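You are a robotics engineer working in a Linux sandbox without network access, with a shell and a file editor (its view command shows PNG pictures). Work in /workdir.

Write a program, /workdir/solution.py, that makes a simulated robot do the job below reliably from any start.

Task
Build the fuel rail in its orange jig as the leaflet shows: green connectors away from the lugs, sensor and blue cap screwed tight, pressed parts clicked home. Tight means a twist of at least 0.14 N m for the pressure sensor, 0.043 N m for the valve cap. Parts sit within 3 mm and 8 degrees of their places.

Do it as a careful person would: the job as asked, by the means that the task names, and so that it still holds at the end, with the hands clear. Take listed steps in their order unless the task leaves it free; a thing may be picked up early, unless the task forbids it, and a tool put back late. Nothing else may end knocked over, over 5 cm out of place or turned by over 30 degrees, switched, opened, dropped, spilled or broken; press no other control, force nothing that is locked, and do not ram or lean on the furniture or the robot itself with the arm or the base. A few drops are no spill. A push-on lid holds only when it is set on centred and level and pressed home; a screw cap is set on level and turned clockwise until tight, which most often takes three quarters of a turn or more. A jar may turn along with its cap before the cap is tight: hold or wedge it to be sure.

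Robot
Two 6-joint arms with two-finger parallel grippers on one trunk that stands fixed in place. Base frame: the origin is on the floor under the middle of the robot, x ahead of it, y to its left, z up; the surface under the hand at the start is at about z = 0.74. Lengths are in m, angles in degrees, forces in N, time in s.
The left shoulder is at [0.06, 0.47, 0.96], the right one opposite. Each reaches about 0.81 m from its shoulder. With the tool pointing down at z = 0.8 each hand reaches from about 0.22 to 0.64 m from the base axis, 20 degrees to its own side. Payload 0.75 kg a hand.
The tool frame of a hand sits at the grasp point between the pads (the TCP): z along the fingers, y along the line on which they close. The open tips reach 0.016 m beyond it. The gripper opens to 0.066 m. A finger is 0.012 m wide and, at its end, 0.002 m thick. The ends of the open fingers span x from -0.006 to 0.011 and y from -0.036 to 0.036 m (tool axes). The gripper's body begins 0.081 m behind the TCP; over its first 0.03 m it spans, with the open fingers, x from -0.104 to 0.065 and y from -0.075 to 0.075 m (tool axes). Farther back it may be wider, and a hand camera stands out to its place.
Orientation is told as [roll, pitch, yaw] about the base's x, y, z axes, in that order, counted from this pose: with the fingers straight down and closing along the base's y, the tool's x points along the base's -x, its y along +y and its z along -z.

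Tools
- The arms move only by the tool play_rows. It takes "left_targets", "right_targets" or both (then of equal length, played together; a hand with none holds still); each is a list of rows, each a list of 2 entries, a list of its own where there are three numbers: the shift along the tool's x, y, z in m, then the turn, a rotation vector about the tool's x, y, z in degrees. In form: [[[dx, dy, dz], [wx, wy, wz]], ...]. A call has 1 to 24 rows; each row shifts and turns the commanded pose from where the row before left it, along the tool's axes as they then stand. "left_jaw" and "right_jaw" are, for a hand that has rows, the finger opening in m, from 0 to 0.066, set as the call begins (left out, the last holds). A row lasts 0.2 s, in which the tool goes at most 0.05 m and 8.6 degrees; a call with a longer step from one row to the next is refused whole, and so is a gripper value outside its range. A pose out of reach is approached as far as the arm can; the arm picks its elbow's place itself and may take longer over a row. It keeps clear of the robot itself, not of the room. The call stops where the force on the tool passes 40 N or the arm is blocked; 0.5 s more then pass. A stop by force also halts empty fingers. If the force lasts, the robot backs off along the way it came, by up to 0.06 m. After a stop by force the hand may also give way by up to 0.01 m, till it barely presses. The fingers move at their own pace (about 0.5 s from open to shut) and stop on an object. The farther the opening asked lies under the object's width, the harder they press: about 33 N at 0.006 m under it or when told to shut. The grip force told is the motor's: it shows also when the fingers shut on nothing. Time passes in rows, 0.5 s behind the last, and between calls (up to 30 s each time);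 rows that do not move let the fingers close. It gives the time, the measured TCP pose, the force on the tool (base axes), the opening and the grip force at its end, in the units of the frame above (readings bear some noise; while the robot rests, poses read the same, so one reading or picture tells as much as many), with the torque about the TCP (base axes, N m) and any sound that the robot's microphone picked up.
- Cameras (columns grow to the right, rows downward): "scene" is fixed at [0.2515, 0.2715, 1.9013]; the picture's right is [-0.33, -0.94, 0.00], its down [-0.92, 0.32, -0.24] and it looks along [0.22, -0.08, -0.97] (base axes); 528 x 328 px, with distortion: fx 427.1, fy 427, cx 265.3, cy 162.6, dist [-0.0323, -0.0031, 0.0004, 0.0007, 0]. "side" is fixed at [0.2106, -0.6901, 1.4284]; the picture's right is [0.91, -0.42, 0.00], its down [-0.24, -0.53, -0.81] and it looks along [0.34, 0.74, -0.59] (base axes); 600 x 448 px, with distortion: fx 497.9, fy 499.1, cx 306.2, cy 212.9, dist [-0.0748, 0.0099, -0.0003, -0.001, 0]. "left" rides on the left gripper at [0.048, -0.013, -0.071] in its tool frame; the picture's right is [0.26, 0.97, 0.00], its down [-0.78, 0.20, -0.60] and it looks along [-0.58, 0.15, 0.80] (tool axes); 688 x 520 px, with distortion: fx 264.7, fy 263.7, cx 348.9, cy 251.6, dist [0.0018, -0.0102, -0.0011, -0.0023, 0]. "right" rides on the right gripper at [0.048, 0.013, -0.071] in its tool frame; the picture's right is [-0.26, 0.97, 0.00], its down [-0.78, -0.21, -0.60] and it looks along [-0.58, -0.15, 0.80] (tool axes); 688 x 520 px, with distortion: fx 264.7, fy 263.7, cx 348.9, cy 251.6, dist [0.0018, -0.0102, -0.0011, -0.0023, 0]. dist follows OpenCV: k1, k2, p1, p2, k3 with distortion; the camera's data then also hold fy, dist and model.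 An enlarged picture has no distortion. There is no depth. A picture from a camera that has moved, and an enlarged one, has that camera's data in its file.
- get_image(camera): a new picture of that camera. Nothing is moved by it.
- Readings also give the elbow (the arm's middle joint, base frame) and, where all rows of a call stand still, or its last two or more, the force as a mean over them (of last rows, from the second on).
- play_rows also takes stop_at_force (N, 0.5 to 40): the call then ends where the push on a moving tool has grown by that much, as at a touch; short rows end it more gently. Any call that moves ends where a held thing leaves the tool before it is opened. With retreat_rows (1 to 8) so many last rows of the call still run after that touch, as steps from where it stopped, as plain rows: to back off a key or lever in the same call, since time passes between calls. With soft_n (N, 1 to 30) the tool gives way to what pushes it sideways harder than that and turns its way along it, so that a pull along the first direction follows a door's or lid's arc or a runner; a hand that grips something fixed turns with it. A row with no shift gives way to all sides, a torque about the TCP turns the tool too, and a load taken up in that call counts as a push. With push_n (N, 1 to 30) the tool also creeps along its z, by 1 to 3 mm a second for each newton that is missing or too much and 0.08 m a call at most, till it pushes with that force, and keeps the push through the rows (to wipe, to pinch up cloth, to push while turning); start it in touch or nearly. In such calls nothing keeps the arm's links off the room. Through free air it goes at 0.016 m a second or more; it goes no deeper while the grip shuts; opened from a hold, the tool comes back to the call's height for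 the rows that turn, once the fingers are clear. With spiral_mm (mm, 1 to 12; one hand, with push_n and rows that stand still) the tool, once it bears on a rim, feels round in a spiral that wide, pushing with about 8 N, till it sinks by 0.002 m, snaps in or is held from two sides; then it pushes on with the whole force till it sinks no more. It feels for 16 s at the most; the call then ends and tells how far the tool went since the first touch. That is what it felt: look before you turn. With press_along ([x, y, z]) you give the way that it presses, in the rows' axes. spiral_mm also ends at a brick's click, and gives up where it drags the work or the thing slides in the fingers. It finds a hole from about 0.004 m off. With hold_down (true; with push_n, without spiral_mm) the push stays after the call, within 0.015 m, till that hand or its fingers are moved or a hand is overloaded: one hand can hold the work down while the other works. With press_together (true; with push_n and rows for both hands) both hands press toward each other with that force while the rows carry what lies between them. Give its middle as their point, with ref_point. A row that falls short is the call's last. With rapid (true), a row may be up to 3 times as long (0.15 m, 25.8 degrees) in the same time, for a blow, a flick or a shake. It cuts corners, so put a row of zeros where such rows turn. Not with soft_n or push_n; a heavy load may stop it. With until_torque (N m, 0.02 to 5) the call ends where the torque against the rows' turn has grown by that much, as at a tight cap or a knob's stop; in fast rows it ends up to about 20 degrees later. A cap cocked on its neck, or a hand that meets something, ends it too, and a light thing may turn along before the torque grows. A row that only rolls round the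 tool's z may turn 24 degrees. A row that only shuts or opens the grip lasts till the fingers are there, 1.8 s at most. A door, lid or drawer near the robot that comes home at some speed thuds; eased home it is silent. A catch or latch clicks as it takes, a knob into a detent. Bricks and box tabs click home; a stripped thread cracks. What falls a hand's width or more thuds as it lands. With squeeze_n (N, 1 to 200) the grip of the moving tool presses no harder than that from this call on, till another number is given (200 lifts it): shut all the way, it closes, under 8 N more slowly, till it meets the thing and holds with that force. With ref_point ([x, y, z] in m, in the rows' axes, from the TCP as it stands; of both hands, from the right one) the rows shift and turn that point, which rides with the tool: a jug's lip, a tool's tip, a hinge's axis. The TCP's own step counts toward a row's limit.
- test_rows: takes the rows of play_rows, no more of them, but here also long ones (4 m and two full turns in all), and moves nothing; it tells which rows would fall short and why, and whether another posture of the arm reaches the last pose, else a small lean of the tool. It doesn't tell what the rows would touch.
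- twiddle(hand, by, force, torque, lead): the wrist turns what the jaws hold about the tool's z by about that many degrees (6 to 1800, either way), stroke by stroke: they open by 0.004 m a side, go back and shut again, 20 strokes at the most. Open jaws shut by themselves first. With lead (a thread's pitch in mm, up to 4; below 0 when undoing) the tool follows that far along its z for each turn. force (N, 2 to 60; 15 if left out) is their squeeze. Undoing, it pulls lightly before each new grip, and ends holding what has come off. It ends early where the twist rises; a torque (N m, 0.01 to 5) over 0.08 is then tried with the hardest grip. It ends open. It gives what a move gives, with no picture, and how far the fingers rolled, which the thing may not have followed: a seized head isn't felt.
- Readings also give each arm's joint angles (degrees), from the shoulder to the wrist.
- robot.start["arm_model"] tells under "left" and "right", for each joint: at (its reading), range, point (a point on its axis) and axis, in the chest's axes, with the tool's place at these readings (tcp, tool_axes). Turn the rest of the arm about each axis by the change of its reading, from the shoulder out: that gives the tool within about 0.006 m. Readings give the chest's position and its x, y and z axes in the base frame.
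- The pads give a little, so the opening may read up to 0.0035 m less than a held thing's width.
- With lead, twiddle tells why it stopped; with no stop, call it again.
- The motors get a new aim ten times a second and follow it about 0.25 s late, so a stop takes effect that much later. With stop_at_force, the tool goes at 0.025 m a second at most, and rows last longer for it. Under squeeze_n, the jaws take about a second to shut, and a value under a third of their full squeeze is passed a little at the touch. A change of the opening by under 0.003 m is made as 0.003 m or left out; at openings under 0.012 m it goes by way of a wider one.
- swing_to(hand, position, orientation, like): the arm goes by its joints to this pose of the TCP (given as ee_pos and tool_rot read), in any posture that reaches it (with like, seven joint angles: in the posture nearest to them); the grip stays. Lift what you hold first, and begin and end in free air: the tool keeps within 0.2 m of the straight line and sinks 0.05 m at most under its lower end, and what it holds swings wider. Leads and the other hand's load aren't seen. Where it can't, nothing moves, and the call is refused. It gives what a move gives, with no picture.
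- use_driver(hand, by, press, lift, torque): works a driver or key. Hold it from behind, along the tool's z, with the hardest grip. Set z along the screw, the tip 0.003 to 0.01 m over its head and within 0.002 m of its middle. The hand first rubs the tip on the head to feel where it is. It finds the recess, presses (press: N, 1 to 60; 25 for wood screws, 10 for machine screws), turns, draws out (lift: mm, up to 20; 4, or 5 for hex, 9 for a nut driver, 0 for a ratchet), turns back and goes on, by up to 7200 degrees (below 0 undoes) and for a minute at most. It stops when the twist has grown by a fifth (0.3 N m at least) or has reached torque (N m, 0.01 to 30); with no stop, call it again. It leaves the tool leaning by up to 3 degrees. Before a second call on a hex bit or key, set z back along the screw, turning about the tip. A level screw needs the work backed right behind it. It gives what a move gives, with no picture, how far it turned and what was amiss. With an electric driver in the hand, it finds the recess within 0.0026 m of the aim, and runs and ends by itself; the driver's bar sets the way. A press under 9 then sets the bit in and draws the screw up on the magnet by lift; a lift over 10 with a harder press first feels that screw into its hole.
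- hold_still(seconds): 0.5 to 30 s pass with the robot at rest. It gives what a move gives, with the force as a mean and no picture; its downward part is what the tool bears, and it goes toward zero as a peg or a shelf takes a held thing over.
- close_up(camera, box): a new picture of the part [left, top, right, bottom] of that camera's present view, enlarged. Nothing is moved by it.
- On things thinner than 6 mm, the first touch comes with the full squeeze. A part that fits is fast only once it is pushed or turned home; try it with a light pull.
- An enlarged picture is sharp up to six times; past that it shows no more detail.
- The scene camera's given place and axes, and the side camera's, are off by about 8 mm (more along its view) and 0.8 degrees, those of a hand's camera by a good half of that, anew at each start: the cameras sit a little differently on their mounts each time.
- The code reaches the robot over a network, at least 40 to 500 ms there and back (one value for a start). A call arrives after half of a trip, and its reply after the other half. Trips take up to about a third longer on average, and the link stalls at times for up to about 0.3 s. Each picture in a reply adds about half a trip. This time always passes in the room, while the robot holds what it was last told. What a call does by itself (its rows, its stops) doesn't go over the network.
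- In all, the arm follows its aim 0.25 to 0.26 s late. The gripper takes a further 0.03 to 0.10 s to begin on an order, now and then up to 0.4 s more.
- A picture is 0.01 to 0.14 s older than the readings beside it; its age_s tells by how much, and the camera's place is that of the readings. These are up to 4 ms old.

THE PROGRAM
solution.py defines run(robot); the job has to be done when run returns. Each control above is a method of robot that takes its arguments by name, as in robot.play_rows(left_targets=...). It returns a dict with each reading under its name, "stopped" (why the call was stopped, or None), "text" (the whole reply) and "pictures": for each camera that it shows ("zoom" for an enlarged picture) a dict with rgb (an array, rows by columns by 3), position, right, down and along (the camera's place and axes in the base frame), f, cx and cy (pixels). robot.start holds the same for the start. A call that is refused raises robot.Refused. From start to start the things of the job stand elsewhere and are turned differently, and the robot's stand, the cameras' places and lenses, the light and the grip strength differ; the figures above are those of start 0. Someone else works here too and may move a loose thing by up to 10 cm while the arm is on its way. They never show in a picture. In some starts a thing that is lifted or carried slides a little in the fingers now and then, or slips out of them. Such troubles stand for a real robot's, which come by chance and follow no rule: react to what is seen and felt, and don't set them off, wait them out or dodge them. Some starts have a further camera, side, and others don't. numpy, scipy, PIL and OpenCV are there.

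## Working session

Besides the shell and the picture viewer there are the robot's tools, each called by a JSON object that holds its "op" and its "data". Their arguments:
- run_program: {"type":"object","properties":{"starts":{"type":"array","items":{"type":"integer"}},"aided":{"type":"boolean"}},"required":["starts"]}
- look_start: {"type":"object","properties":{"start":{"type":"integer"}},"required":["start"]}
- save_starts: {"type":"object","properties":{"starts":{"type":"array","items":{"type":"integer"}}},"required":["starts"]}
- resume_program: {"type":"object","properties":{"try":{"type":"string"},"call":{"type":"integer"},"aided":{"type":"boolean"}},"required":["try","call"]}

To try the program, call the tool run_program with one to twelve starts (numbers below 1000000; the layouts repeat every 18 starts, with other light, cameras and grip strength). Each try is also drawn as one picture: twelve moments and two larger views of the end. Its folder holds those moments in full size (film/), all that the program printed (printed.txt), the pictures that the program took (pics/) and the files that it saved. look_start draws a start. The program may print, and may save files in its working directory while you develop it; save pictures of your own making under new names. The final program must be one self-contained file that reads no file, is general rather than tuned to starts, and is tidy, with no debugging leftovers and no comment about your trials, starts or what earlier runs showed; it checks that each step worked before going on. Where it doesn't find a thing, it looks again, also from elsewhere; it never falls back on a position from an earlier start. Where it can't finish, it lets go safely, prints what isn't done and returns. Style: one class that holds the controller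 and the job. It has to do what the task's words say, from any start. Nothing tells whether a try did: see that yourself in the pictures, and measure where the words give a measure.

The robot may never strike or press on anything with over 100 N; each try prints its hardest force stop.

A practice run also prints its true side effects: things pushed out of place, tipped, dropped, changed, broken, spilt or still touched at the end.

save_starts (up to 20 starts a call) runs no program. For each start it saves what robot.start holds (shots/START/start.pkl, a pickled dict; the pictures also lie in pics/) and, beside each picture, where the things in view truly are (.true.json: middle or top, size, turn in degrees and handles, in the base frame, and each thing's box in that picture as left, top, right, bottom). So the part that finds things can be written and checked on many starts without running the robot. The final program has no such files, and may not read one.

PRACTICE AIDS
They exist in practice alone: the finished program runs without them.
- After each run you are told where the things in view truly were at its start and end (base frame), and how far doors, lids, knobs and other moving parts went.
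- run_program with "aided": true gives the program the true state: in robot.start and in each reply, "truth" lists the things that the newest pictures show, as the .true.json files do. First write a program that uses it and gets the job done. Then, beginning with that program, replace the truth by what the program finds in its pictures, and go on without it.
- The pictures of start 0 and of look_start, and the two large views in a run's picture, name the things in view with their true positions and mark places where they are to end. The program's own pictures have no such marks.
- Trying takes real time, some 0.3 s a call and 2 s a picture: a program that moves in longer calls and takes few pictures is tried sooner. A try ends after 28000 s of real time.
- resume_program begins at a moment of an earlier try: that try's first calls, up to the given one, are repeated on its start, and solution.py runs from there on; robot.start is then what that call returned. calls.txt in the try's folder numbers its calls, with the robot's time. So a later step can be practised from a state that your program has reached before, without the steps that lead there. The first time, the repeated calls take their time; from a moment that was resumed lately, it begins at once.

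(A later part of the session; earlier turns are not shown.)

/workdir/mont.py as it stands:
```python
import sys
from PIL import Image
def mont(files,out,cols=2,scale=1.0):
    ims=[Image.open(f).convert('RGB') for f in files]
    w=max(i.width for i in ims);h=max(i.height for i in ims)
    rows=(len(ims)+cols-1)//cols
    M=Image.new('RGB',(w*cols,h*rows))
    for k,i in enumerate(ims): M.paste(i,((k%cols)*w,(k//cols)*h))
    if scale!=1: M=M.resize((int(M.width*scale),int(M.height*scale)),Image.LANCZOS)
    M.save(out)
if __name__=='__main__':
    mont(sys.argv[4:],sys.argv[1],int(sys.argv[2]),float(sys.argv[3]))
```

```bash
cd /workdir; for d in runs/047_*; do echo -n "$d: "; grep -E "checkpoint|Traceback|Error|stopped" $d/log.txt | awk '{printf "%s %s %s %s %s| ", $1,$2,$5,$6,$7}'; echo; echo; done
```

```text
runs/047_start19: #110 t=205 survey  | #121 play_rows: row 7 (right| #211 t=417 survey  | #261 t=496 survey  | #311 t=577 survey  | #311 t=577 rail FAILED | 

runs/047_start21: #114 t=205 survey  | #160 t=324 rail DONE | #183 t=359 inlet cap DONE| #208 t=393 damper DONE | #276 t=548 valve cap DONE| #402 t=834 sensor DONE | #453 t=930 bush DONE | #503 t=1026 bush DONE | #539 t=1088 injector DONE | #581 t=1163 injector DONE | #612 t=1222 injector DONE | #646 t=1288 injector DONE | #678 t=1341 ring DONE | #718 t=1415 ring DONE | #763 t=1496 ring DONE | #802 t=1571 ring DONE | #873 t=1694 nozzle cap DONE| #912 t=1777 nozzle cap DONE| #949 t=1859 nozzle cap DONE| #987 t=1938 nozzle cap DONE| 

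runs/047_start22: #110 t=201 survey  | #140 t=287 rail DONE | #162 t=324 inlet cap DONE| #194 t=370 damper DONE | #260 t=518 valve cap DONE| #276 play_rows: row 4 (right| #394 t=808 sensor DONE | #445 t=908 bush DONE | #494 t=1009 bush DONE | #527 t=1070 injector DONE | #568 t=1147 injector DONE | #609 t=1224 injector DONE | #658 t=1318 injector DONE | #680 t=1355 ring DONE | #719 t=1435 ring DONE | #759 t=1519 ring DONE | #803 t=1606 ring DONE | #825 t=1642 nozzle cap DONE| #846 t=1676 nozzle cap DONE| #868 t=1710 nozzle cap DONE| #906 t=1794 nozzle cap DONE| 

runs/047_start24: #108 t=180 survey  | #148 t=298 rail DONE | #170 t=333 inlet cap DONE| #194 t=369 damper DONE | #264 t=537 valve cap DONE| #375 t=812 sensor DONE | #425 t=914 bush DONE | #476 t=1020 bush DONE | #531 t=1117 injector DONE | #565 t=1191 injector DONE | #606 t=1268 injector DONE | #658 t=1372 injector DONE | #678 play_rows: row 3 (right| #683 t=1414 ring DONE | #705 t=1450 ring DONE | #745 t=1535 ring DONE | #789 t=1621 ring DONE | #813 t=1662 nozzle cap DONE| #850 t=1743 nozzle cap DONE| #888 t=1828 nozzle cap DONE| #927 t=1915 nozzle cap DONE| 

runs/047_start25: #111 t=181 survey  | #147 t=272 rail DONE | #174 t=311 inlet cap DONE| #211 t=381 damper DONE | #289 play_rows: row 18 (left| #304 t=598 valve cap DONE| #419 t=858 sensor DONE | #457 t=924 bush DONE | #512 t=1033 bush DONE | #563 t=1137 injector DONE | #596 t=1196 injector DONE | #638 t=1269 injector DONE | #693 t=1372 injector DONE | #717 t=1409 ring DONE | #745 t=1461 ring DONE | #782 t=1529 ring DONE | #818 t=1601 ring DONE | #845 t=1642 nozzle cap DONE| #870 t=1680 nozzle cap DONE| #917 t=1785 nozzle cap DONE| #954 t=1861 nozzle cap DONE| 

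runs/047_start26: #108 t=199 survey  | #239 t=487 survey  | #291 t=578 survey  | #339 t=657 survey  | #339 t=657 rail FAILED | 

runs/047_start29: #108 t=230 survey  | #125 t=324 rail FAILED | 

runs/047_start31: #107 t=170 survey  | #155 t=259 survey  | #195 t=362 rail DONE | #218 t=400 inlet cap DONE| #244 t=439 damper DONE | #311 t=594 valve cap DONE| #439 t=891 sensor DONE | #494 t=998 bush DONE | #544 t=1098 bush DONE | #580 t=1165 injector DONE | #624 t=1250 injector DONE | #660 t=1320 injector DONE | #713 t=1422 injector DONE | #740 t=1464 ring DONE | #780 t=1540 ring DONE | #825 t=1622 ring DONE | #866 t=1704 ring DONE | #887 t=1738 nozzle cap DONE| #926 t=1821 nozzle cap DONE| #964 t=1906 nozzle cap DONE| #1003 t=1988 nozzle cap DONE| 
```

```bash
cd /workdir; for s in 19 26 29; do echo "=== $s"; cut -c1-230 runs/047_start$s/log.txt | uniq | head -75; done
```

```text
=== 19
#10 t=12 cpu=1 camera left 0.86 [ 3.82  1.22 -6.19] [ 0.42 -0.01 -0.32]
#39 t=73 cpu=3 camera right 0.86 [-0.11  2.45 -5.42] [ 0.17 -0.05 -0.48]
#58 t=121 cpu=5 survey None 2000.0
#110 t=205 cpu=8 views 32
#110 t=205 cpu=51 surveyed; missing [] rss 468 105
#110 t=205 cpu=51 checkpoint survey
#110 t=205 cpu=51 STEP rail [0. 0.]
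#110 t=205 cpu=63 take rail [-0.1 91.7 -0.1] tilt 0
#113 t=244 cpu=63   follow rail f0113_1.jpg merit 0.74 [-0.7  0.4  0.2] [ 0.  -0.1  0. ]
#116 t=249 cpu=63   close_on right w 22.0 end 0 lean 35 open 21.6 [0.3 1.3] q [35. 53. 67.  1. 26. -4.]
#118 t=255 cpu=63   tuck from [56.1 53.1 60.1  0.8 33.  -4.4] load 10.54 to (array([ 57.,  53.,  89., -64.,  99., 121.]), 'load 8.04 roll 49', array([156.7, -92.7,  84.5]))
#120 t=266 cpu=64   tuck from [ 57.   53.   88.6 -64.8  99.2 121.8] load 8.06 to (array([ 60.,  28., 104., -49.,  50., 105.]), 'load 7.47 roll 1', array([  39. , -126.8,   95.8]))
   #121 play_rows: stopped in row 7 (right hand): the held thing left the tool; the commanded pose is now the measured one
#122 t=269 cpu=64   relieved [ 58.6  40.7  95.4 -61.9  77.6 119. ] load 7.90
#124 t=273 cpu=64 LOST rail
#124 t=273 cpu=64 survey [125.86 -74.84   0.  ] 253.53627566944652
#136 t=287 cpu=64 views 8
#136 t=287 cpu=69 surveyed; missing ['rail'] rss 468 141
#136 t=287 cpu=69 survey [125.86 -74.84   0.  ] 353.5362756694465
#160 t=332 cpu=70 views 14
#160 t=332 cpu=76 surveyed; missing ['rail'] rss 468 141
#160 t=332 cpu=76 survey None 2000.0
#211 t=417 cpu=79 views 32
#211 t=417 cpu=87 surveyed; missing ['rail'] rss 492 141
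#211 t=417 cpu=87 checkpoint survey
#211 t=417 cpu=87 survey None 2000.0
#261 t=496 cpu=90 views 32
#261 t=496 cpu=100 surveyed; missing ['rail'] rss 511 141
#261 t=496 cpu=100 checkpoint survey
#261 t=496 cpu=100 survey None 2000.0
#311 t=577 cpu=103 views 32
#311 t=577 cpu=112 surveyed; missing ['rail'] rss 511 141
#311 t=577 cpu=112 checkpoint survey
#311 t=577 cpu=113 checkpoint rail FAILED
=== 26
#10 t=13 cpu=1 camera left 0.86 [ 0.51  1.49 -6.03] [ 0.25 -0.1  -0.33]
#37 t=69 cpu=3 camera right 0.86 [ 2.86 -0.73 -0.8 ] [ 0.53 -0.29 -0.17]
#55 t=109 cpu=5 survey None 2000.0
#108 t=199 cpu=7 views 32
#108 t=199 cpu=59 surveyed; missing [] rss 476 105
#108 t=199 cpu=59 checkpoint survey
#108 t=199 cpu=59 STEP rail [0. 0.]
#108 t=199 cpu=66 SET ASIDE injector
#108 t=199 cpu=66 take injector [68.1 95.   5.1] tilt 77
#111 t=239 cpu=67   follow injector f0111_1.jpg merit 0.69 [-0.   0.4  0.1] [ 1.  -0.6 -0.1]
#114 t=244 cpu=67   close_on left w 15.6 end 0 lean -55 open 14.9 [-0.1  1.2] q [46. 59. 52. -7. 48. 13.]
#118 t=256 cpu=70   follow injector f0118_2.jpg merit 0.63 [-0.4 -0.3 -0.9] [-0.3 -0.6 -0.4]
#122 t=263 cpu=70 put down True [-593.4   44.     8.6]
#122 t=263 cpu=73 SET ASIDE bush
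#122 t=263 cpu=73 take bush [133.2 -15.8  18.9] tilt 96
#124 t=271 cpu=73   follow bush f0124_3.jpg merit 0.81 [-0.5  0.3 -0.4] [4.6 4.2 3.4]
#127 t=279 cpu=74   follow bush f0127_4.jpg merit 0.69 [-0.   0.1  0.1] [-0.3  0.6  0.1]
#130 t=285 cpu=74   close_on left w 9.8 end 1 lean -80 open 8.6 [ 0.2 -0.6] q [ 54.  61.  50.   8.  42. -82.]
#133 t=296 cpu=80   follow bush f0133_5.jpg merit 0.73 [-1.1  1.8 -0.4] [-0.2 -1.1 -5.9]
#137 t=303 cpu=80 put down True [  60.2 -169.8    9.2]
#137 t=303 cpu=82 take rail [ -0.  120.2  -0.1] tilt 0
#139 t=309 cpu=82   follow rail f0139_6.jpg merit 0.74 [-0.6  0.   0.3] [-0.1  0.1  0.2]
#142 t=314 cpu=82   close_on left w 22.0 end 0 lean 40 open 21.5 [-1.1 -0.3] q [ 41.  55.  65. -19.  24.  31.]
#144 t=320 cpu=83   tuck from [ 56.2  54.9  57.7 -14.3  30.2  26.7] load 10.72 to (array([ 58.,  55.,  89., -76.,  98., 126.]), 'load 8.25 roll 51', array([-173.5,  -23.5,   91.8]))
#146 t=330 cpu=83   tuck from [ 57.8  54.8  88.8 -75.8  98.1 126.3] load 8.23 to (array([ 58.,  28., 107., -55.,  43., 112.]), 'load 7.47 roll 2', array([-84.4, -66. ,  88.1]))
#147 t=335 cpu=83   relieved [ 57.8  28.2 106.7 -55.5  43.3 112.1] load 7.48
#149 t=339 cpu=83   follow rail f0149_7.jpg merit 0.30 [  3.7   3.6 -10.2] [-10.    4.4  -9. ]
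#149 t=339 cpu=84   follow rail f0149_8.jpg merit 0.34 [0.1 3.5 4.1] [  5.4 -15.1   6.1]
#149 t=339 cpu=84   follow rail f0149_9.jpg merit 0.23 [ 3.2  1.1 -1.2] [-3.2  7.6 -8.5]
#149 t=339 cpu=84   follow rail f0149_10.jpg merit 0.23 [-0.2  5.1  6.7] [ 23.8 -18.9  11.7]
#149 t=339 cpu=84   follow rail f0149_11.jpg merit 0.18 [-0.1 -0.5  0.3] [ 1.3 -0.1  0.3]
#152 t=354 cpu=89   follow rail f0152_12.jpg merit 0.33 [-0.6  2.7 -6.1] [-4.3 -3.7 -5.5]
#152 t=354 cpu=89   follow rail f0152_13.jpg merit 0.26 [-1.  -0.2  2.2] [13.4  3.   4.5]
#152 t=354 cpu=89   follow rail f0152_14.jpg merit 0.20 [ 1.1  1.4 -0.2] [ 0.3 15.7 -7.1]
#152 t=354 cpu=89   follow rail f0152_15.jpg merit 0.26 [-2.2  0.7  1.8] [11.3 11.1  4.3]
#152 t=354 cpu=89   follow rail f0152_16.jpg merit 0.20 [ 6.  -0.7  5.6] [ 1.2 19.  -9.3]
#156 t=362 cpu=89 LOST rail
#156 t=362 cpu=89 survey [-439.51  133.2     0.  ] 253.53627566944652
#171 t=379 cpu=90 views 10
#171 t=379 cpu=95 surveyed; missing ['rail'] rss 476 153
#171 t=379 cpu=95 survey [-439.51  133.2     0.  ] 353.5362756694465
#189 t=406 cpu=96 views 12
#189 t=406 cpu=103 surveyed; missing ['rail'] rss 476 153
#189 t=406 cpu=103 put down True None
#189 t=406 cpu=103 survey None 2000.0
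#239 t=487 cpu=106 views 32
#239 t=487 cpu=115 surveyed; missing ['rail'] rss 503 143
#239 t=487 cpu=115 checkpoint survey
#239 t=487 cpu=115 survey None 2000.0
#291 t=578 cpu=118 views 32
#291 t=578 cpu=126 surveyed; missing ['rail'] rss 512 143
#291 t=578 cpu=126 checkpoint survey
#291 t=578 cpu=126 survey None 2000.0
#339 t=657 cpu=128 views 30
#339 t=657 cpu=139 surveyed; missing ['rail'] rss 512 143
#339 t=657 cpu=139 checkpoint survey
#339 t=657 cpu=141 checkpoint rail FAILED
=== 29
#10 t=15 cpu=1 camera left 0.86 [2.92 3.08 2.07] [ 0.01 -0.2   0.15]
#36 t=74 cpu=3 camera right 0.85 [-8.18 -3.12  4.1 ] [ 0.06 -0.01  0.16]
#55 t=126 cpu=5 survey None 2000.0
#108 t=230 cpu=8 views 32
#108 t=230 cpu=53 surveyed; missing [] rss 473 105
#108 t=230 cpu=53 checkpoint survey
#108 t=230 cpu=53 STEP rail [0. 0.]
#108 t=230 cpu=63 take rail [ 24.4 133.1  -0. ] tilt 0
#112 t=272 cpu=63   follow rail f0112_1.jpg merit 0.76 [-0.3  0.2  0.4] [-0.1 -0.1 -0. ]
#115 t=279 cpu=63   close_on left w 22.0 end 0 lean 40 open 21.6 [2.  1.3] q [ 45.  60.  55. -27.  28.  35.]
#117 t=284 cpu=64   tuck from [ 56.   59.7  48.7 -23.2  33.5  29.2] load 11.06 to (array([ 61.,  60.,  80., -66., 112., 115.]), 'load 8.35 roll 57', array([-176.9,  -63.6,  100.8]))
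#119 t=294 cpu=64   tuck from [ 61.   59.6  79.8 -66.2 111.8 115.5] load 8.34 to (array([ 59.,  28., 111., -64.,  49., 116.]), 'load 7.18 roll 6', array([-133.7,  -52.2,   90.2]))
#120 t=299 cpu=64   relieved [ 59.1  28.  110.6 -64.5  49.5 115.9] load 7.20
#122 t=304 cpu=65   follow rail f0122_2.jpg merit 0.36 [ 0.3  1.2 -6.8] [-14.1  10.7   1.9]
#122 t=304 cpu=65   follow rail f0122_3.jpg merit 0.46 [ 3.9  0.8 -2. ] [  2.5 -10.2 -13.5]
#122 t=304 cpu=65   follow rail f0122_4.jpg merit 0.19 [ 2.6 -0.3  0.6] [ 7.6  9.2 -6.8]
#122 t=304 cpu=65   follow rail f0122_5.jpg merit 0.26 [0.  2.6 3.8] [19.6 -9.9  5.6]
#122 t=304 cpu=66   follow rail f0122_6.jpg merit 0.22 [-0.2 -0.4 -0.7] [ 1.4 -0.4  0.3]
#125 t=324 cpu=74   follow rail f0125_7.jpg merit 0.51 [ 0.2  3.  -8.1] [ -2.4 -17.8 -12.4]
#125 t=324 cpu=74 put down False None
#125 t=324 cpu=75 put down False None
#125 t=324 cpu=76 put down False None
#125 t=324 cpu=77 put down False None
#125 t=324 cpu=77 checkpoint rail FAILED
#125 t=324 cpu=78 put down False None
```

```bash
cd /workdir; python3 mont.py /tmp/m.png 3 0.7 runs/047_start26/f0149_7.jpg runs/047_start26/f0152_12.jpg runs/047_start26/f0139_6.jpg runs/047_start29/f0122_2.jpg runs/047_start29/f0125_7.jpg runs/047_start29/f0112_1.jpg; for s in 21 22 24 25 31; do echo "=== $s"; sed -n '/STEP rail/,/rail DONE/p' runs/047_start$s/log.txt | cut -c1-200; done
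```

```text
=== 21
#114 t=205 cpu=59 STEP rail [0. 0.]
#114 t=205 cpu=65 SET ASIDE injector
#114 t=205 cpu=66 take injector [-72.6  16.9  16.9] tilt 91
#117 t=243 cpu=66   follow injector f0117_1.jpg merit 0.69 [0.1 0.  0.3] [-0.7 -0.1  0. ]
#120 t=247 cpu=66   close_on right w 15.6 end 0 lean -90 open 13.9 [0.4 0.7] q [45. 49. 69.  3. 63. 30.]
#123 t=256 cpu=70   follow injector f0123_2.jpg merit 0.71 [-0.5  0.9  0.6] [ 0.   0.1 -0.3]
#127 t=262 cpu=70 put down True [-233.7 -135.6    8.6]
#127 t=262 cpu=74 take rail [-52.1 131.   -0.1] tilt 0
#129 t=269 cpu=75   follow rail f0129_3.jpg merit 0.75 [-0.2  0.1  0.4] [ 0.1 -0.1 -0.1]
#132 t=274 cpu=75   close_on right w 22.0 end 0 lean 30 open 21.8 [-1.3  0.2] q [ 33.  54.  62.   8.  36. -11.]
#134 t=280 cpu=75   tuck from [ 56.2  53.8  56.3   7.4  41.2 -10.8] load 10.56 to (array([ 53.,  54.,  80., -49., 106., 110.]), 'load 8.24 roll 51', array([108.2, -58.6,  87.1]))
#136 t=290 cpu=75   tuck from [ 53.3  54.1  79.6 -48.8 106.2 110.3] load 8.24 to (array([ 52.,  28.,  96., -26.,  53., 110.]), 'load 7.74 roll 12', array([ -2.6, -54.7, 102.5]))
#137 t=295 cpu=75   relieved [ 51.6  28.   96.4 -26.4  52.5 110.4] load 7.74
#140 t=301 cpu=76   follow rail f0140_4.jpg merit 0.74 [-0.7  0.3 -0.9] [-3.5 -2.9  2.2]
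#142 t=303 cpu=76   follow rail f0142_5.jpg merit 0.75 [ 0.   0.1 -0.1] [-0.1  0.  -0. ]
#157 t=321 cpu=76   push right at [ 0.8  0.  13.7] 3:10.3 3:6.7 3:5.5 3:3.6 3:0.7 3:0.7 5:0.8 7:0.7 9:0.6 no click [-0.3  0.4  0.5] open 21.8 q [ 37.  29. 110.  26.   9. -28.]
#160 t=324 cpu=76   follow jig f0160_6.jpg merit 0.83 [0.2 0.2 0.1] [ 0.1 -0.1 -0.1]
#160 t=324 cpu=76   follow rail f0160_7.jpg merit 0.77 [-0.   0.3 -0.3] [ 0.1 -0.1 -0.1]
#160 t=324 cpu=76   inspect (array([0. , 0.4, 0.3]), array([ 0.1, -0.1]))
#160 t=324 cpu=76 checkpoint rail DONE
=== 22
#110 t=201 cpu=62 STEP rail [0. 0.]
#110 t=201 cpu=73 take rail [  0.1 120.1  -0.1] tilt 0
#112 t=234 cpu=73   follow rail f0112_1.jpg merit 0.74 [-0.2  0.4  0.4] [-0.  -0.2 -0. ]
#115 t=239 cpu=73   close_on right w 22.0 end 0 lean 20 open 21.6 [0.4 0.9] q [32. 50. 68. -2. 41.  5.]
#117 t=245 cpu=73   tuck from [56.  50.1 60.3 -1.6 48.1  4.7] load 10.20 to (array([ 54.,  50.,  85., -56.,  95., 119.]), 'load 8.17 roll 53', array([105.4, -30.9,  90.3]))
#119 t=255 cpu=74   tuck from [ 53.8  49.7  85.6 -55.8  95.  118.5] load 8.16 to (array([ 48.,  28.,  97., -23.,  59., 113.]), 'load 7.53 roll 1', array([ 44.6, -53.4,  97.1]))
#120 t=259 cpu=74   relieved [ 48.1  28.2  97.1 -22.8  58.6 112.4] load 7.55
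#122 t=264 cpu=74   follow rail f0122_2.jpg merit 0.33 [-2.2  1.4 -4. ] [-5.7 -3.6  6.4]
#122 t=264 cpu=74   follow rail f0122_3.jpg merit 0.71 [-3.   0.2  0.1] [ 4.8  9.5 10.6]
#124 t=268 cpu=75   follow rail f0124_4.jpg merit 0.72 [ 0.1 -0.  -0.1] [ 0.3  0.  -0. ]
#137 t=284 cpu=75   push right at [ 0.8  0.  13.5] 3:9.6 3:7.4 3:5.1 3:3.5 3:1.5 3:0.4 3:0.4 5:0.3 7:0.0 9:-0.0 no click [0.2 0.6 0.2] open 20.7 q [ 47.  29. 112. -77.  18. 100.]
#140 t=287 cpu=75   follow jig f0140_5.jpg merit 0.84 [ 0. -0. -0.] [-0.  0.  0.]
#140 t=287 cpu=75   follow rail f0140_6.jpg merit 0.74 [0.2 0.2 0.2] [-0.1 -0.1 -0. ]
#140 t=287 cpu=75   inspect (array([0.2, 0.1, 0.2]), array([ 0.1, -0. ]))
#140 t=287 cpu=75 checkpoint rail DONE
=== 24
#108 t=180 cpu=58 STEP rail [0. 0.]
#108 t=180 cpu=64 SET ASIDE injector
#108 t=180 cpu=64 take injector [-44.2  -9.5  16.6] tilt 90
#110 t=214 cpu=65   follow injector f0110_1.jpg merit 0.70 [-0.1  0.3 -0. ] [ 0.4 -1.4  0.2]
#113 t=219 cpu=65   close_on right w 15.6 end 0 lean 90 open 14.0 [0.2 1.9] q [40. 58. 51. -2. 72. 43.]
#116 t=228 cpu=69   follow injector f0116_2.jpg merit 0.75 [ 0.3 -0.3 -0.1] [ 0.1  0.3 -0.7]
#120 t=235 cpu=69 put down True [-118.5 -140.8    8.6]
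#120 t=235 cpu=73 take rail [ 72.5 126.1   0.1] tilt 0
#122 t=243 cpu=73   follow rail f0122_3.jpg merit 0.68 [-0.3  0.4 -0. ] [ 0.  0. -0.]
#125 t=248 cpu=73   close_on right w 22.0 end 0 lean 15 open 21.6 [1.3 0.2] q [26. 48. 71. -0. 46. -3.]
#127 t=255 cpu=74   tuck from [56.1 48.2 64.6 -0.  51.9 -2.9] load 9.90 to (array([ 29.,  48.,  77., -20., 107., 136.]), 'load 8.13 roll 43', array([203.9, -53.1,  89.6]))
#130 t=269 cpu=74   tuck from [ 29.3  48.3  77.2 -20.  107.3 136.4] load 8.13 to (array([ 31.,  28.,  94., -13.,  62., 125.]), 'load 7.61 roll 4', array([133.6,   0.3, 102.3]))
#131 t=273 cpu=74   relieved [ 30.8  28.2  94.  -13.4  62.1 125. ] load 7.63
#134 t=281 cpu=75   follow rail f0134_4.jpg merit 0.63 [ 0.1  0.  -0.3] [-0.2 -0.1  0.1]
#145 t=295 cpu=75   push right at [-0.2  0.2 14.1] 3:10.1 3:7.2 3:5.1 3:4.7 5:0.9 5:-0.0 7:-0.2 9:-0.1 no click [ 0.2  0.5 -0.1] open 21.5 q [40. 34. 92. -5. 39. 12.]
#148 t=298 cpu=75   follow jig f0148_5.jpg merit 0.82 [0.  0.1 0.1] [ 0.  -0.   0.1]
#148 t=298 cpu=75   follow rail f0148_6.jpg merit 0.70 [0.1 0.3 0.2] [0.1 0.  0. ]
#148 t=298 cpu=75   inspect (array([0.1, 0.4, 0.2]), array([0.1, 0. ]))
#148 t=298 cpu=75 checkpoint rail DONE
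=== 25
#111 t=181 cpu=58 STEP rail [0. 0.]
#111 t=181 cpu=62 take rail [ 31.8 109.5  -0.2] tilt 0
#113 t=216 cpu=63   follow rail f0113_1.jpg merit 0.77 [-0.3  0.2  0.4] [-0.1 -0.1 -0. ]
#116 t=220 cpu=63   close_on right w 22.0 end 0 lean 30 open 21.8 [-1.2  0.2] q [39. 52. 68. -7. 31.  9.]
#118 t=226 cpu=63   tuck from [56.1 51.8 60.8 -6.7 37.3  8.7] load 10.42 to (array([ 57.,  52.,  79., -54., 109., 117.]), 'load 8.31 roll 50', array([185.2, -63.3, 118.4]))
#120 t=236 cpu=64   tuck from [ 57.4  51.8  78.9 -53.9 108.7 117. ] load 8.31 to (array([ 53.,  28.,  99., -39.,  59., 108.]), 'load 7.50 roll 2', array([140.4, -48.8, 105.3]))
#121 t=240 cpu=64   relieved [ 53.   28.1  99.1 -38.9  58.9 108.6] load 7.52
#123 t=244 cpu=64   follow rail f0123_2.jpg merit 0.69 [-0.  -0.2  0.9] [4.1 3.  1.5]
#125 t=246 cpu=64   follow rail f0125_3.jpg merit 0.74 [ 0.   0.1 -0.1] [ 0.1 -0.   0. ]
#144 t=269 cpu=64   push right at [-1.   1.  15.2] 3:11.4 3:9.8 3:6.7 3:5.3 3:5.0 5:1.6 5:0.2 5:0.0 7:0.0 9:0.0 no click [0.1 0.1 0.1] open 21.4 q [ 50.  41.  81. -17.  36.  31.]
#147 t=272 cpu=65   follow jig f0147_4.jpg merit 0.85 [-0.1  0.   0.1] [ 0.1 -0.   0.1]
#147 t=272 cpu=65   follow rail f0147_5.jpg merit 0.70 [ 0.6 -0.3 -0. ] [ 0.2 -0.  -0. ]
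#147 t=272 cpu=65   inspect (array([ 0.6, -0.2, -0.1]), array([ 0.2, -0. ]))
#147 t=272 cpu=65 checkpoint rail DONE
=== 31
#155 t=259 cpu=70 STEP rail [0. 0.]
#155 t=259 cpu=81 take rail [-36.3 139.7   0.1] tilt 0
#157 t=282 cpu=81   follow rail f0157_1.jpg merit 0.75 [-0.2  0.2  0.2] [ 0.  -0.1  0. ]
#160 t=286 cpu=81   close_on right w 22.0 end 0 lean 35 open 21.6 [-0.3  0.5] q [31. 51. 71.  8. 25. -5.]
#162 t=298 cpu=87   tuck from [56.  50.6 64.1  7.3 31.1 -3.5] load 10.37 to (array([ 53.,  51.,  82., -51., 102., 110.]), 'load 8.19 roll 46', array([ 96.5, -44.3, 102.9]))
#164 t=308 cpu=87   tuck from [ 52.9  50.6  82.1 -50.8 102.3 110.4] load 8.19 to (array([ 59.,  28., 105., -47.,  48., 105.]), 'load 7.44 roll 3', array([-20.8, -75.6,  92.6]))
#165 t=312 cpu=87   relieved [ 58.8  28.2 104.5 -46.6  47.9 105.2] load 7.46
#168 t=320 cpu=87   follow rail f0168_2.jpg merit 0.72 [0.5 0.2 0.7] [-3.9  4.   0.8]
#172 t=327 cpu=87 put down True [498.8  50.    0.3]
#172 t=327 cpu=88 take rail [498.8  50.    0.3] tilt 0
#174 t=333 cpu=89   follow rail f0174_3.jpg merit 0.74 [ 0.  -0.4 -0.2] [-0.1  0.  -0.1]
#177 t=338 cpu=89   close_on right w 22.0 end 0 lean 0 open 21.6 [1.1 0.7] q [-23.  41.  84.   4.  57. -37.]
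#181 t=346 cpu=89   follow rail f0181_4.jpg merit 0.73 [ 0.7  0.1 -0.1] [ 0.1 -0.2 -0. ]
#192 t=360 cpu=89   push right at [-0.5 -0.5 14.2] 3:10.4 3:7.6 3:4.9 3:4.8 5:0.5 5:0.5 7:0.5 9:0.4 no click [-0.2 -0.2  0.4] open 21.6 q [ 37.  41.  77.   4.  62. 114.]
#195 t=362 cpu=90   follow jig f0195_5.jpg merit 0.80 [ 0.4 -0.   0.1] [ 0.  -0.  -0.1]
#195 t=362 cpu=90   follow rail f0195_6.jpg merit 0.71 [-0.1 -0.1 -0.1] [-0.1 -0.   0.1]
#195 t=362 cpu=90   inspect (array([-0. , -0.2,  0.3]), array([0.1, 0.1]))
#195 t=362 cpu=90 checkpoint rail DONE
```

View /tmp/m.png

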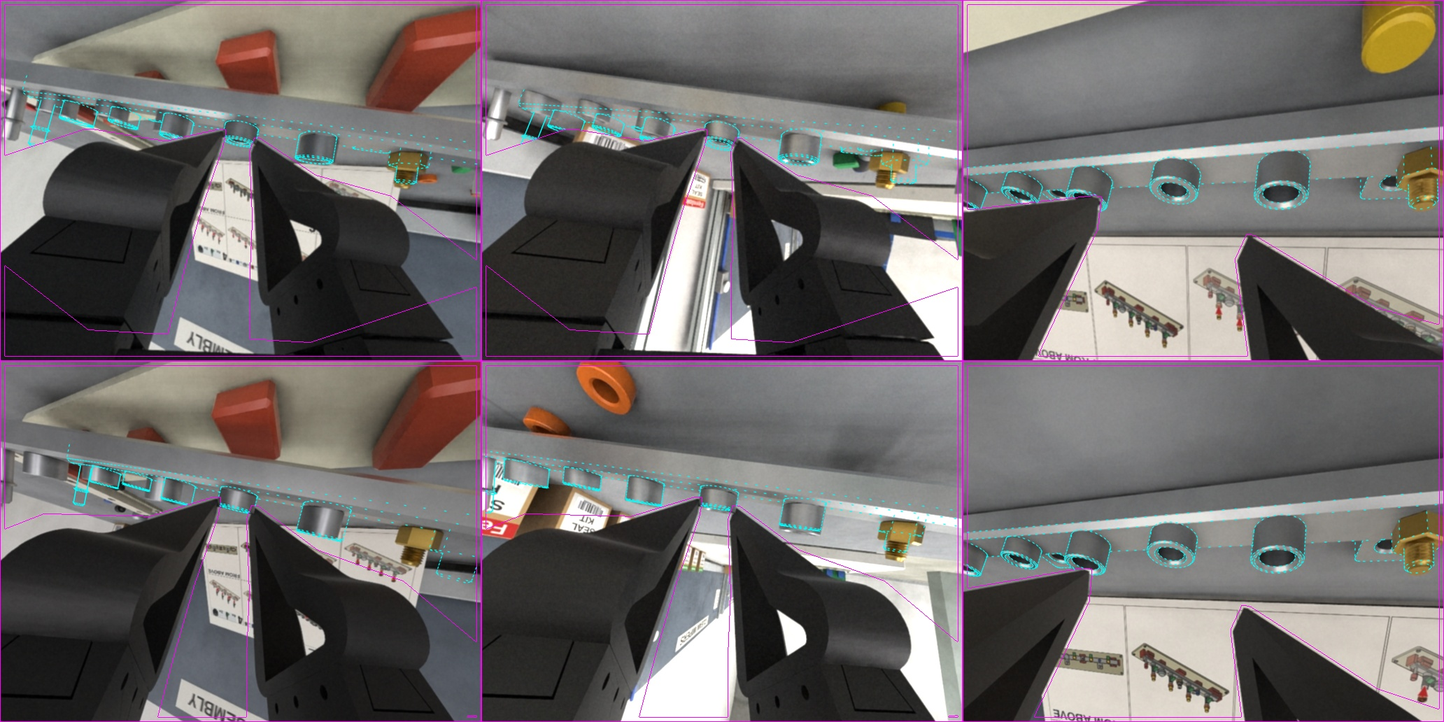

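```bash
cd /workdir; sed -n 1,175p src/a_base.py
```

```text
"""Builds the fuel rail in its jig.

The hand cameras do all the seeing: drawings of the parts are fitted to the edges in their pictures.
The jig serves as the gauge that both arms are calibrated against, and as the frame of the work:
x runs along the rail to the inlet, y towards the lugs, z up from the table.
Lengths are in mm, angles in radians unless named as degrees; a pose is a 4 x 4 matrix.
"""
from contextlib import contextmanager, suppress
from functools import cache
from itertools import product
from types import SimpleNamespace as Record

import cv2
import numpy as np
from scipy.spatial import ConvexHull
from scipy.spatial.transform import Rotation

DEG = np.pi / 180


# ---------------------------------------------------------------- poses

def unit(v):
    return v / np.maximum(np.linalg.norm(v, axis=-1, keepdims=True), 1e-12)


def shift(x=0.0, y=0.0, z=0.0):
    """A pure translation, or a stack of them."""
    offset = np.stack(np.broadcast_arrays(x, y, z), -1)
    pose = np.broadcast_to(np.eye(4), offset.shape[:-1] + (4, 4)).copy()
    pose[..., :3, 3] = offset
    return pose


def turn(axis, angle):
    """A rotation about axis 'x', 'y' or 'z', or a stack of them."""
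    i, j = {'x': (1, 2), 'y': (2, 0), 'z': (0, 1)}[axis]
    pose = np.broadcast_to(np.eye(4), np.shape(angle) + (4, 4)).copy()
    pose[..., i, i] = pose[..., j, j] = np.cos(angle)
    pose[..., j, i] = np.sin(angle)
    pose[..., i, j] = -pose[..., j, i]
    return pose


def frame(rotation, position):
    pose = np.eye(4)
    pose[:3, :3], pose[:3, 3] = rotation, position
    return pose


def inverse(pose):
    return np.linalg.inv(pose)


def nudge(step):
    """The pose that a shift and a rotation vector (six numbers) stand for."""
    return frame(Rotation.from_rotvec(step[3:]).as_matrix(), step[:3])


def difference(a, b):
    """The shift and rotation vector that lead from pose a to pose b, in the axes of a."""
    step = inverse(a) @ b
    return np.r_[step[:3, 3], Rotation.from_matrix(step[:3, :3]).as_rotvec()]


def carried(pose, points):
    return np.asarray(points) @ pose[:3, :3].T + pose[:3, 3]


def adjoint(pose):
    """Takes a small motion given in the frame `pose` to the frame that `pose` is given in."""
    rotation = pose[:3, :3]
    return np.block([[rotation, np.cross(pose[:3, 3], rotation.T).T], [np.zeros((3, 3)), rotation]])


def scatter(lengths, degrees):
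    """The covariance of a pose with these standard deviations along and about its axes."""
    return np.diag(np.r_[np.broadcast_to(lengths, 3), np.broadcast_to(degrees, 3) * DEG] ** 2)


def slant(pose):
    """The angle between the z axis of a pose and the vertical."""
    return np.arccos(np.clip(pose[..., 2, 2], -1, 1))


def apart(a, b, length, degrees):
    """Whether two poses of a part differ by more than so much, in place or in the direction of its axis."""
    return np.linalg.norm(a[:3, 3] - b[:3, 3]) > length or a[:3, 2] @ b[:3, 2] < np.cos(degrees * DEG)


def hand_turns(rng, count, lean):
    """Random orientations of a hand that points down, leaning by so many degrees at most."""
    tilt, heading, yaw = rng.uniform((0, -np.pi, -np.pi), (lean * DEG, np.pi, np.pi), (count, 3)).T
    return turn('z', heading) @ turn('x', tilt) @ turn('z', yaw) @ frame(FINGERS_DOWN, 0)


FINGERS_DOWN = np.diag([-1.0, 1.0, -1.0])
SPINS = turn('z', np.arange(24) * 15 * DEG)


# ---------------------------------------------------------------- the arm

SIDES = {'left': -1.0, 'right': 1.0}
TABLE_HEIGHT = 740.0
UPPER_ARM, FOREARM, HAND = np.array([60.0, 0.0, 300.0]), 300.0, 199.7
CRANK = np.arctan2(UPPER_ARM[0], UPPER_ARM[2])
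LEAST_BEND = 21 * DEG
JOINT_LIMITS = np.array([[-150, -60, 30, -150, 12, -168], [150, 70, 150, 150, 122, 168]]) * DEG
JOINT_STIFFNESS = np.array([150, 260, 380, 58, 130, 10]) * 1000.0
SHOULDER_LIFTS = 8.9


def links(side, q):
    """The frames of the six joints and of the tool, seen from the shoulder."""
    q = np.moveaxis(q, -1, 0)
    waist = turn('z', side * q[0])
    shoulder = waist @ turn('y', q[1])
    elbow = shoulder @ shift(*UPPER_ARM) @ turn('y', q[2])
    forearm = elbow @ shift(z=FOREARM) @ turn('z', side * q[3])
    wrist = forearm @ turn('y', q[4])
    flange = wrist @ turn('z', side * q[5])
    return np.array([waist, shoulder, elbow, forearm, wrist, flange, flange @ shift(z=HAND)])


def joint_axes(side, frames):
    return frames[np.arange(6), :3, [2, 1, 1, 2, 1, 2]] * np.array([side, 1, 1, side, 1, side])[:, None]


def jacobian(side, frames, point):
    """How a point that rides with the tool moves and turns with each joint."""
    axes = joint_axes(side, frames)
    return np.vstack([np.cross(axes, point - frames[:6, :3, 3]).T, axes.T])


def weight_torques(side, q):
    """The torque, in N m, that the arm's own weight puts on each joint."""
    frames = links(side, q)
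    axes, torques = joint_axes(side, frames), np.zeros(6)
    for link, mass, centre in ((1, 0.8, (42, 0, 210)), (2, 0.7, (0, 0, 150)), (5, 0.6, (-15, 0, 80))):
        levers = carried(frames[link], centre) - frames[:link + 1, :3, 3]
        torques[:link + 1] += (axes[:link + 1] * np.cross(levers, [0, 0, -0.00981 * mass])).sum(1)
    return torques


def shoulder_load(q, weight):
    """The torque, in N m, on the shoulder from the arm's own weight and from one in the hand."""
    _, shoulder, elbow, forearm, wrist, _ = np.moveaxis(q, -1, 0)
    dip = shoulder + elbow
    hand = np.cos(wrist) * np.sin(dip) + np.sin(wrist) * np.cos(forearm) * np.cos(dip)
    return ((5.58 + 0.306 * weight) * np.sin(shoulder + CRANK) + (2.8 + 0.3 * weight) * np.sin(dip) +
            (0.47 + 0.21 * weight) * hand)


def joints_for(side, poses):
    """Joint angles for tool poses seen from the shoulder, and whether the arm is long enough."""
    wrist = poses[..., :3, 3] - HAND * poses[..., :3, 2]
    radius, upper = np.hypot(wrist[..., 0], wrist[..., 1]), np.linalg.norm(UPPER_ARM)
    cosine = (radius ** 2 + wrist[..., 2] ** 2 - upper ** 2 - FOREARM ** 2) / (2 * upper * FOREARM)
    bend = np.arccos(np.clip(cosine, -1, np.cos(LEAST_BEND)))
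    rise = np.arctan2(radius, wrist[..., 2]) - np.arctan2(FOREARM * np.sin(bend), upper + FOREARM * np.cos(bend))
    heading = np.arctan2(wrist[..., 1], wrist[..., 0])
    rest = turn('y', -rise - bend) @ turn('z', -heading) @ poses
    q = [side * heading, rise - CRANK, bend + CRANK, side * np.arctan2(rest[..., 1, 2], rest[..., 0, 2]),
         slant(rest), side * np.arctan2(rest[..., 2, 1], -rest[..., 2, 0])]
    return np.stack(q, -1), cosine <= np.cos(LEAST_BEND)


def strain(q):
    """How near to its limits an arm is; with the elbow stretched, friction also reads as a large force."""
    _, _, elbow, forearm, wrist, roll = np.moveaxis(q / DEG, -1, 0)
    return (np.maximum(56 - elbow, 0) / 12) ** 2 + (np.maximum(38 - elbow, 0) / 2) ** 2 + (forearm / 100) ** 2 + \
        (roll / 160) ** 6 + (np.maximum(abs(wrist - 68) - 38, 0) / 17) ** 2
```

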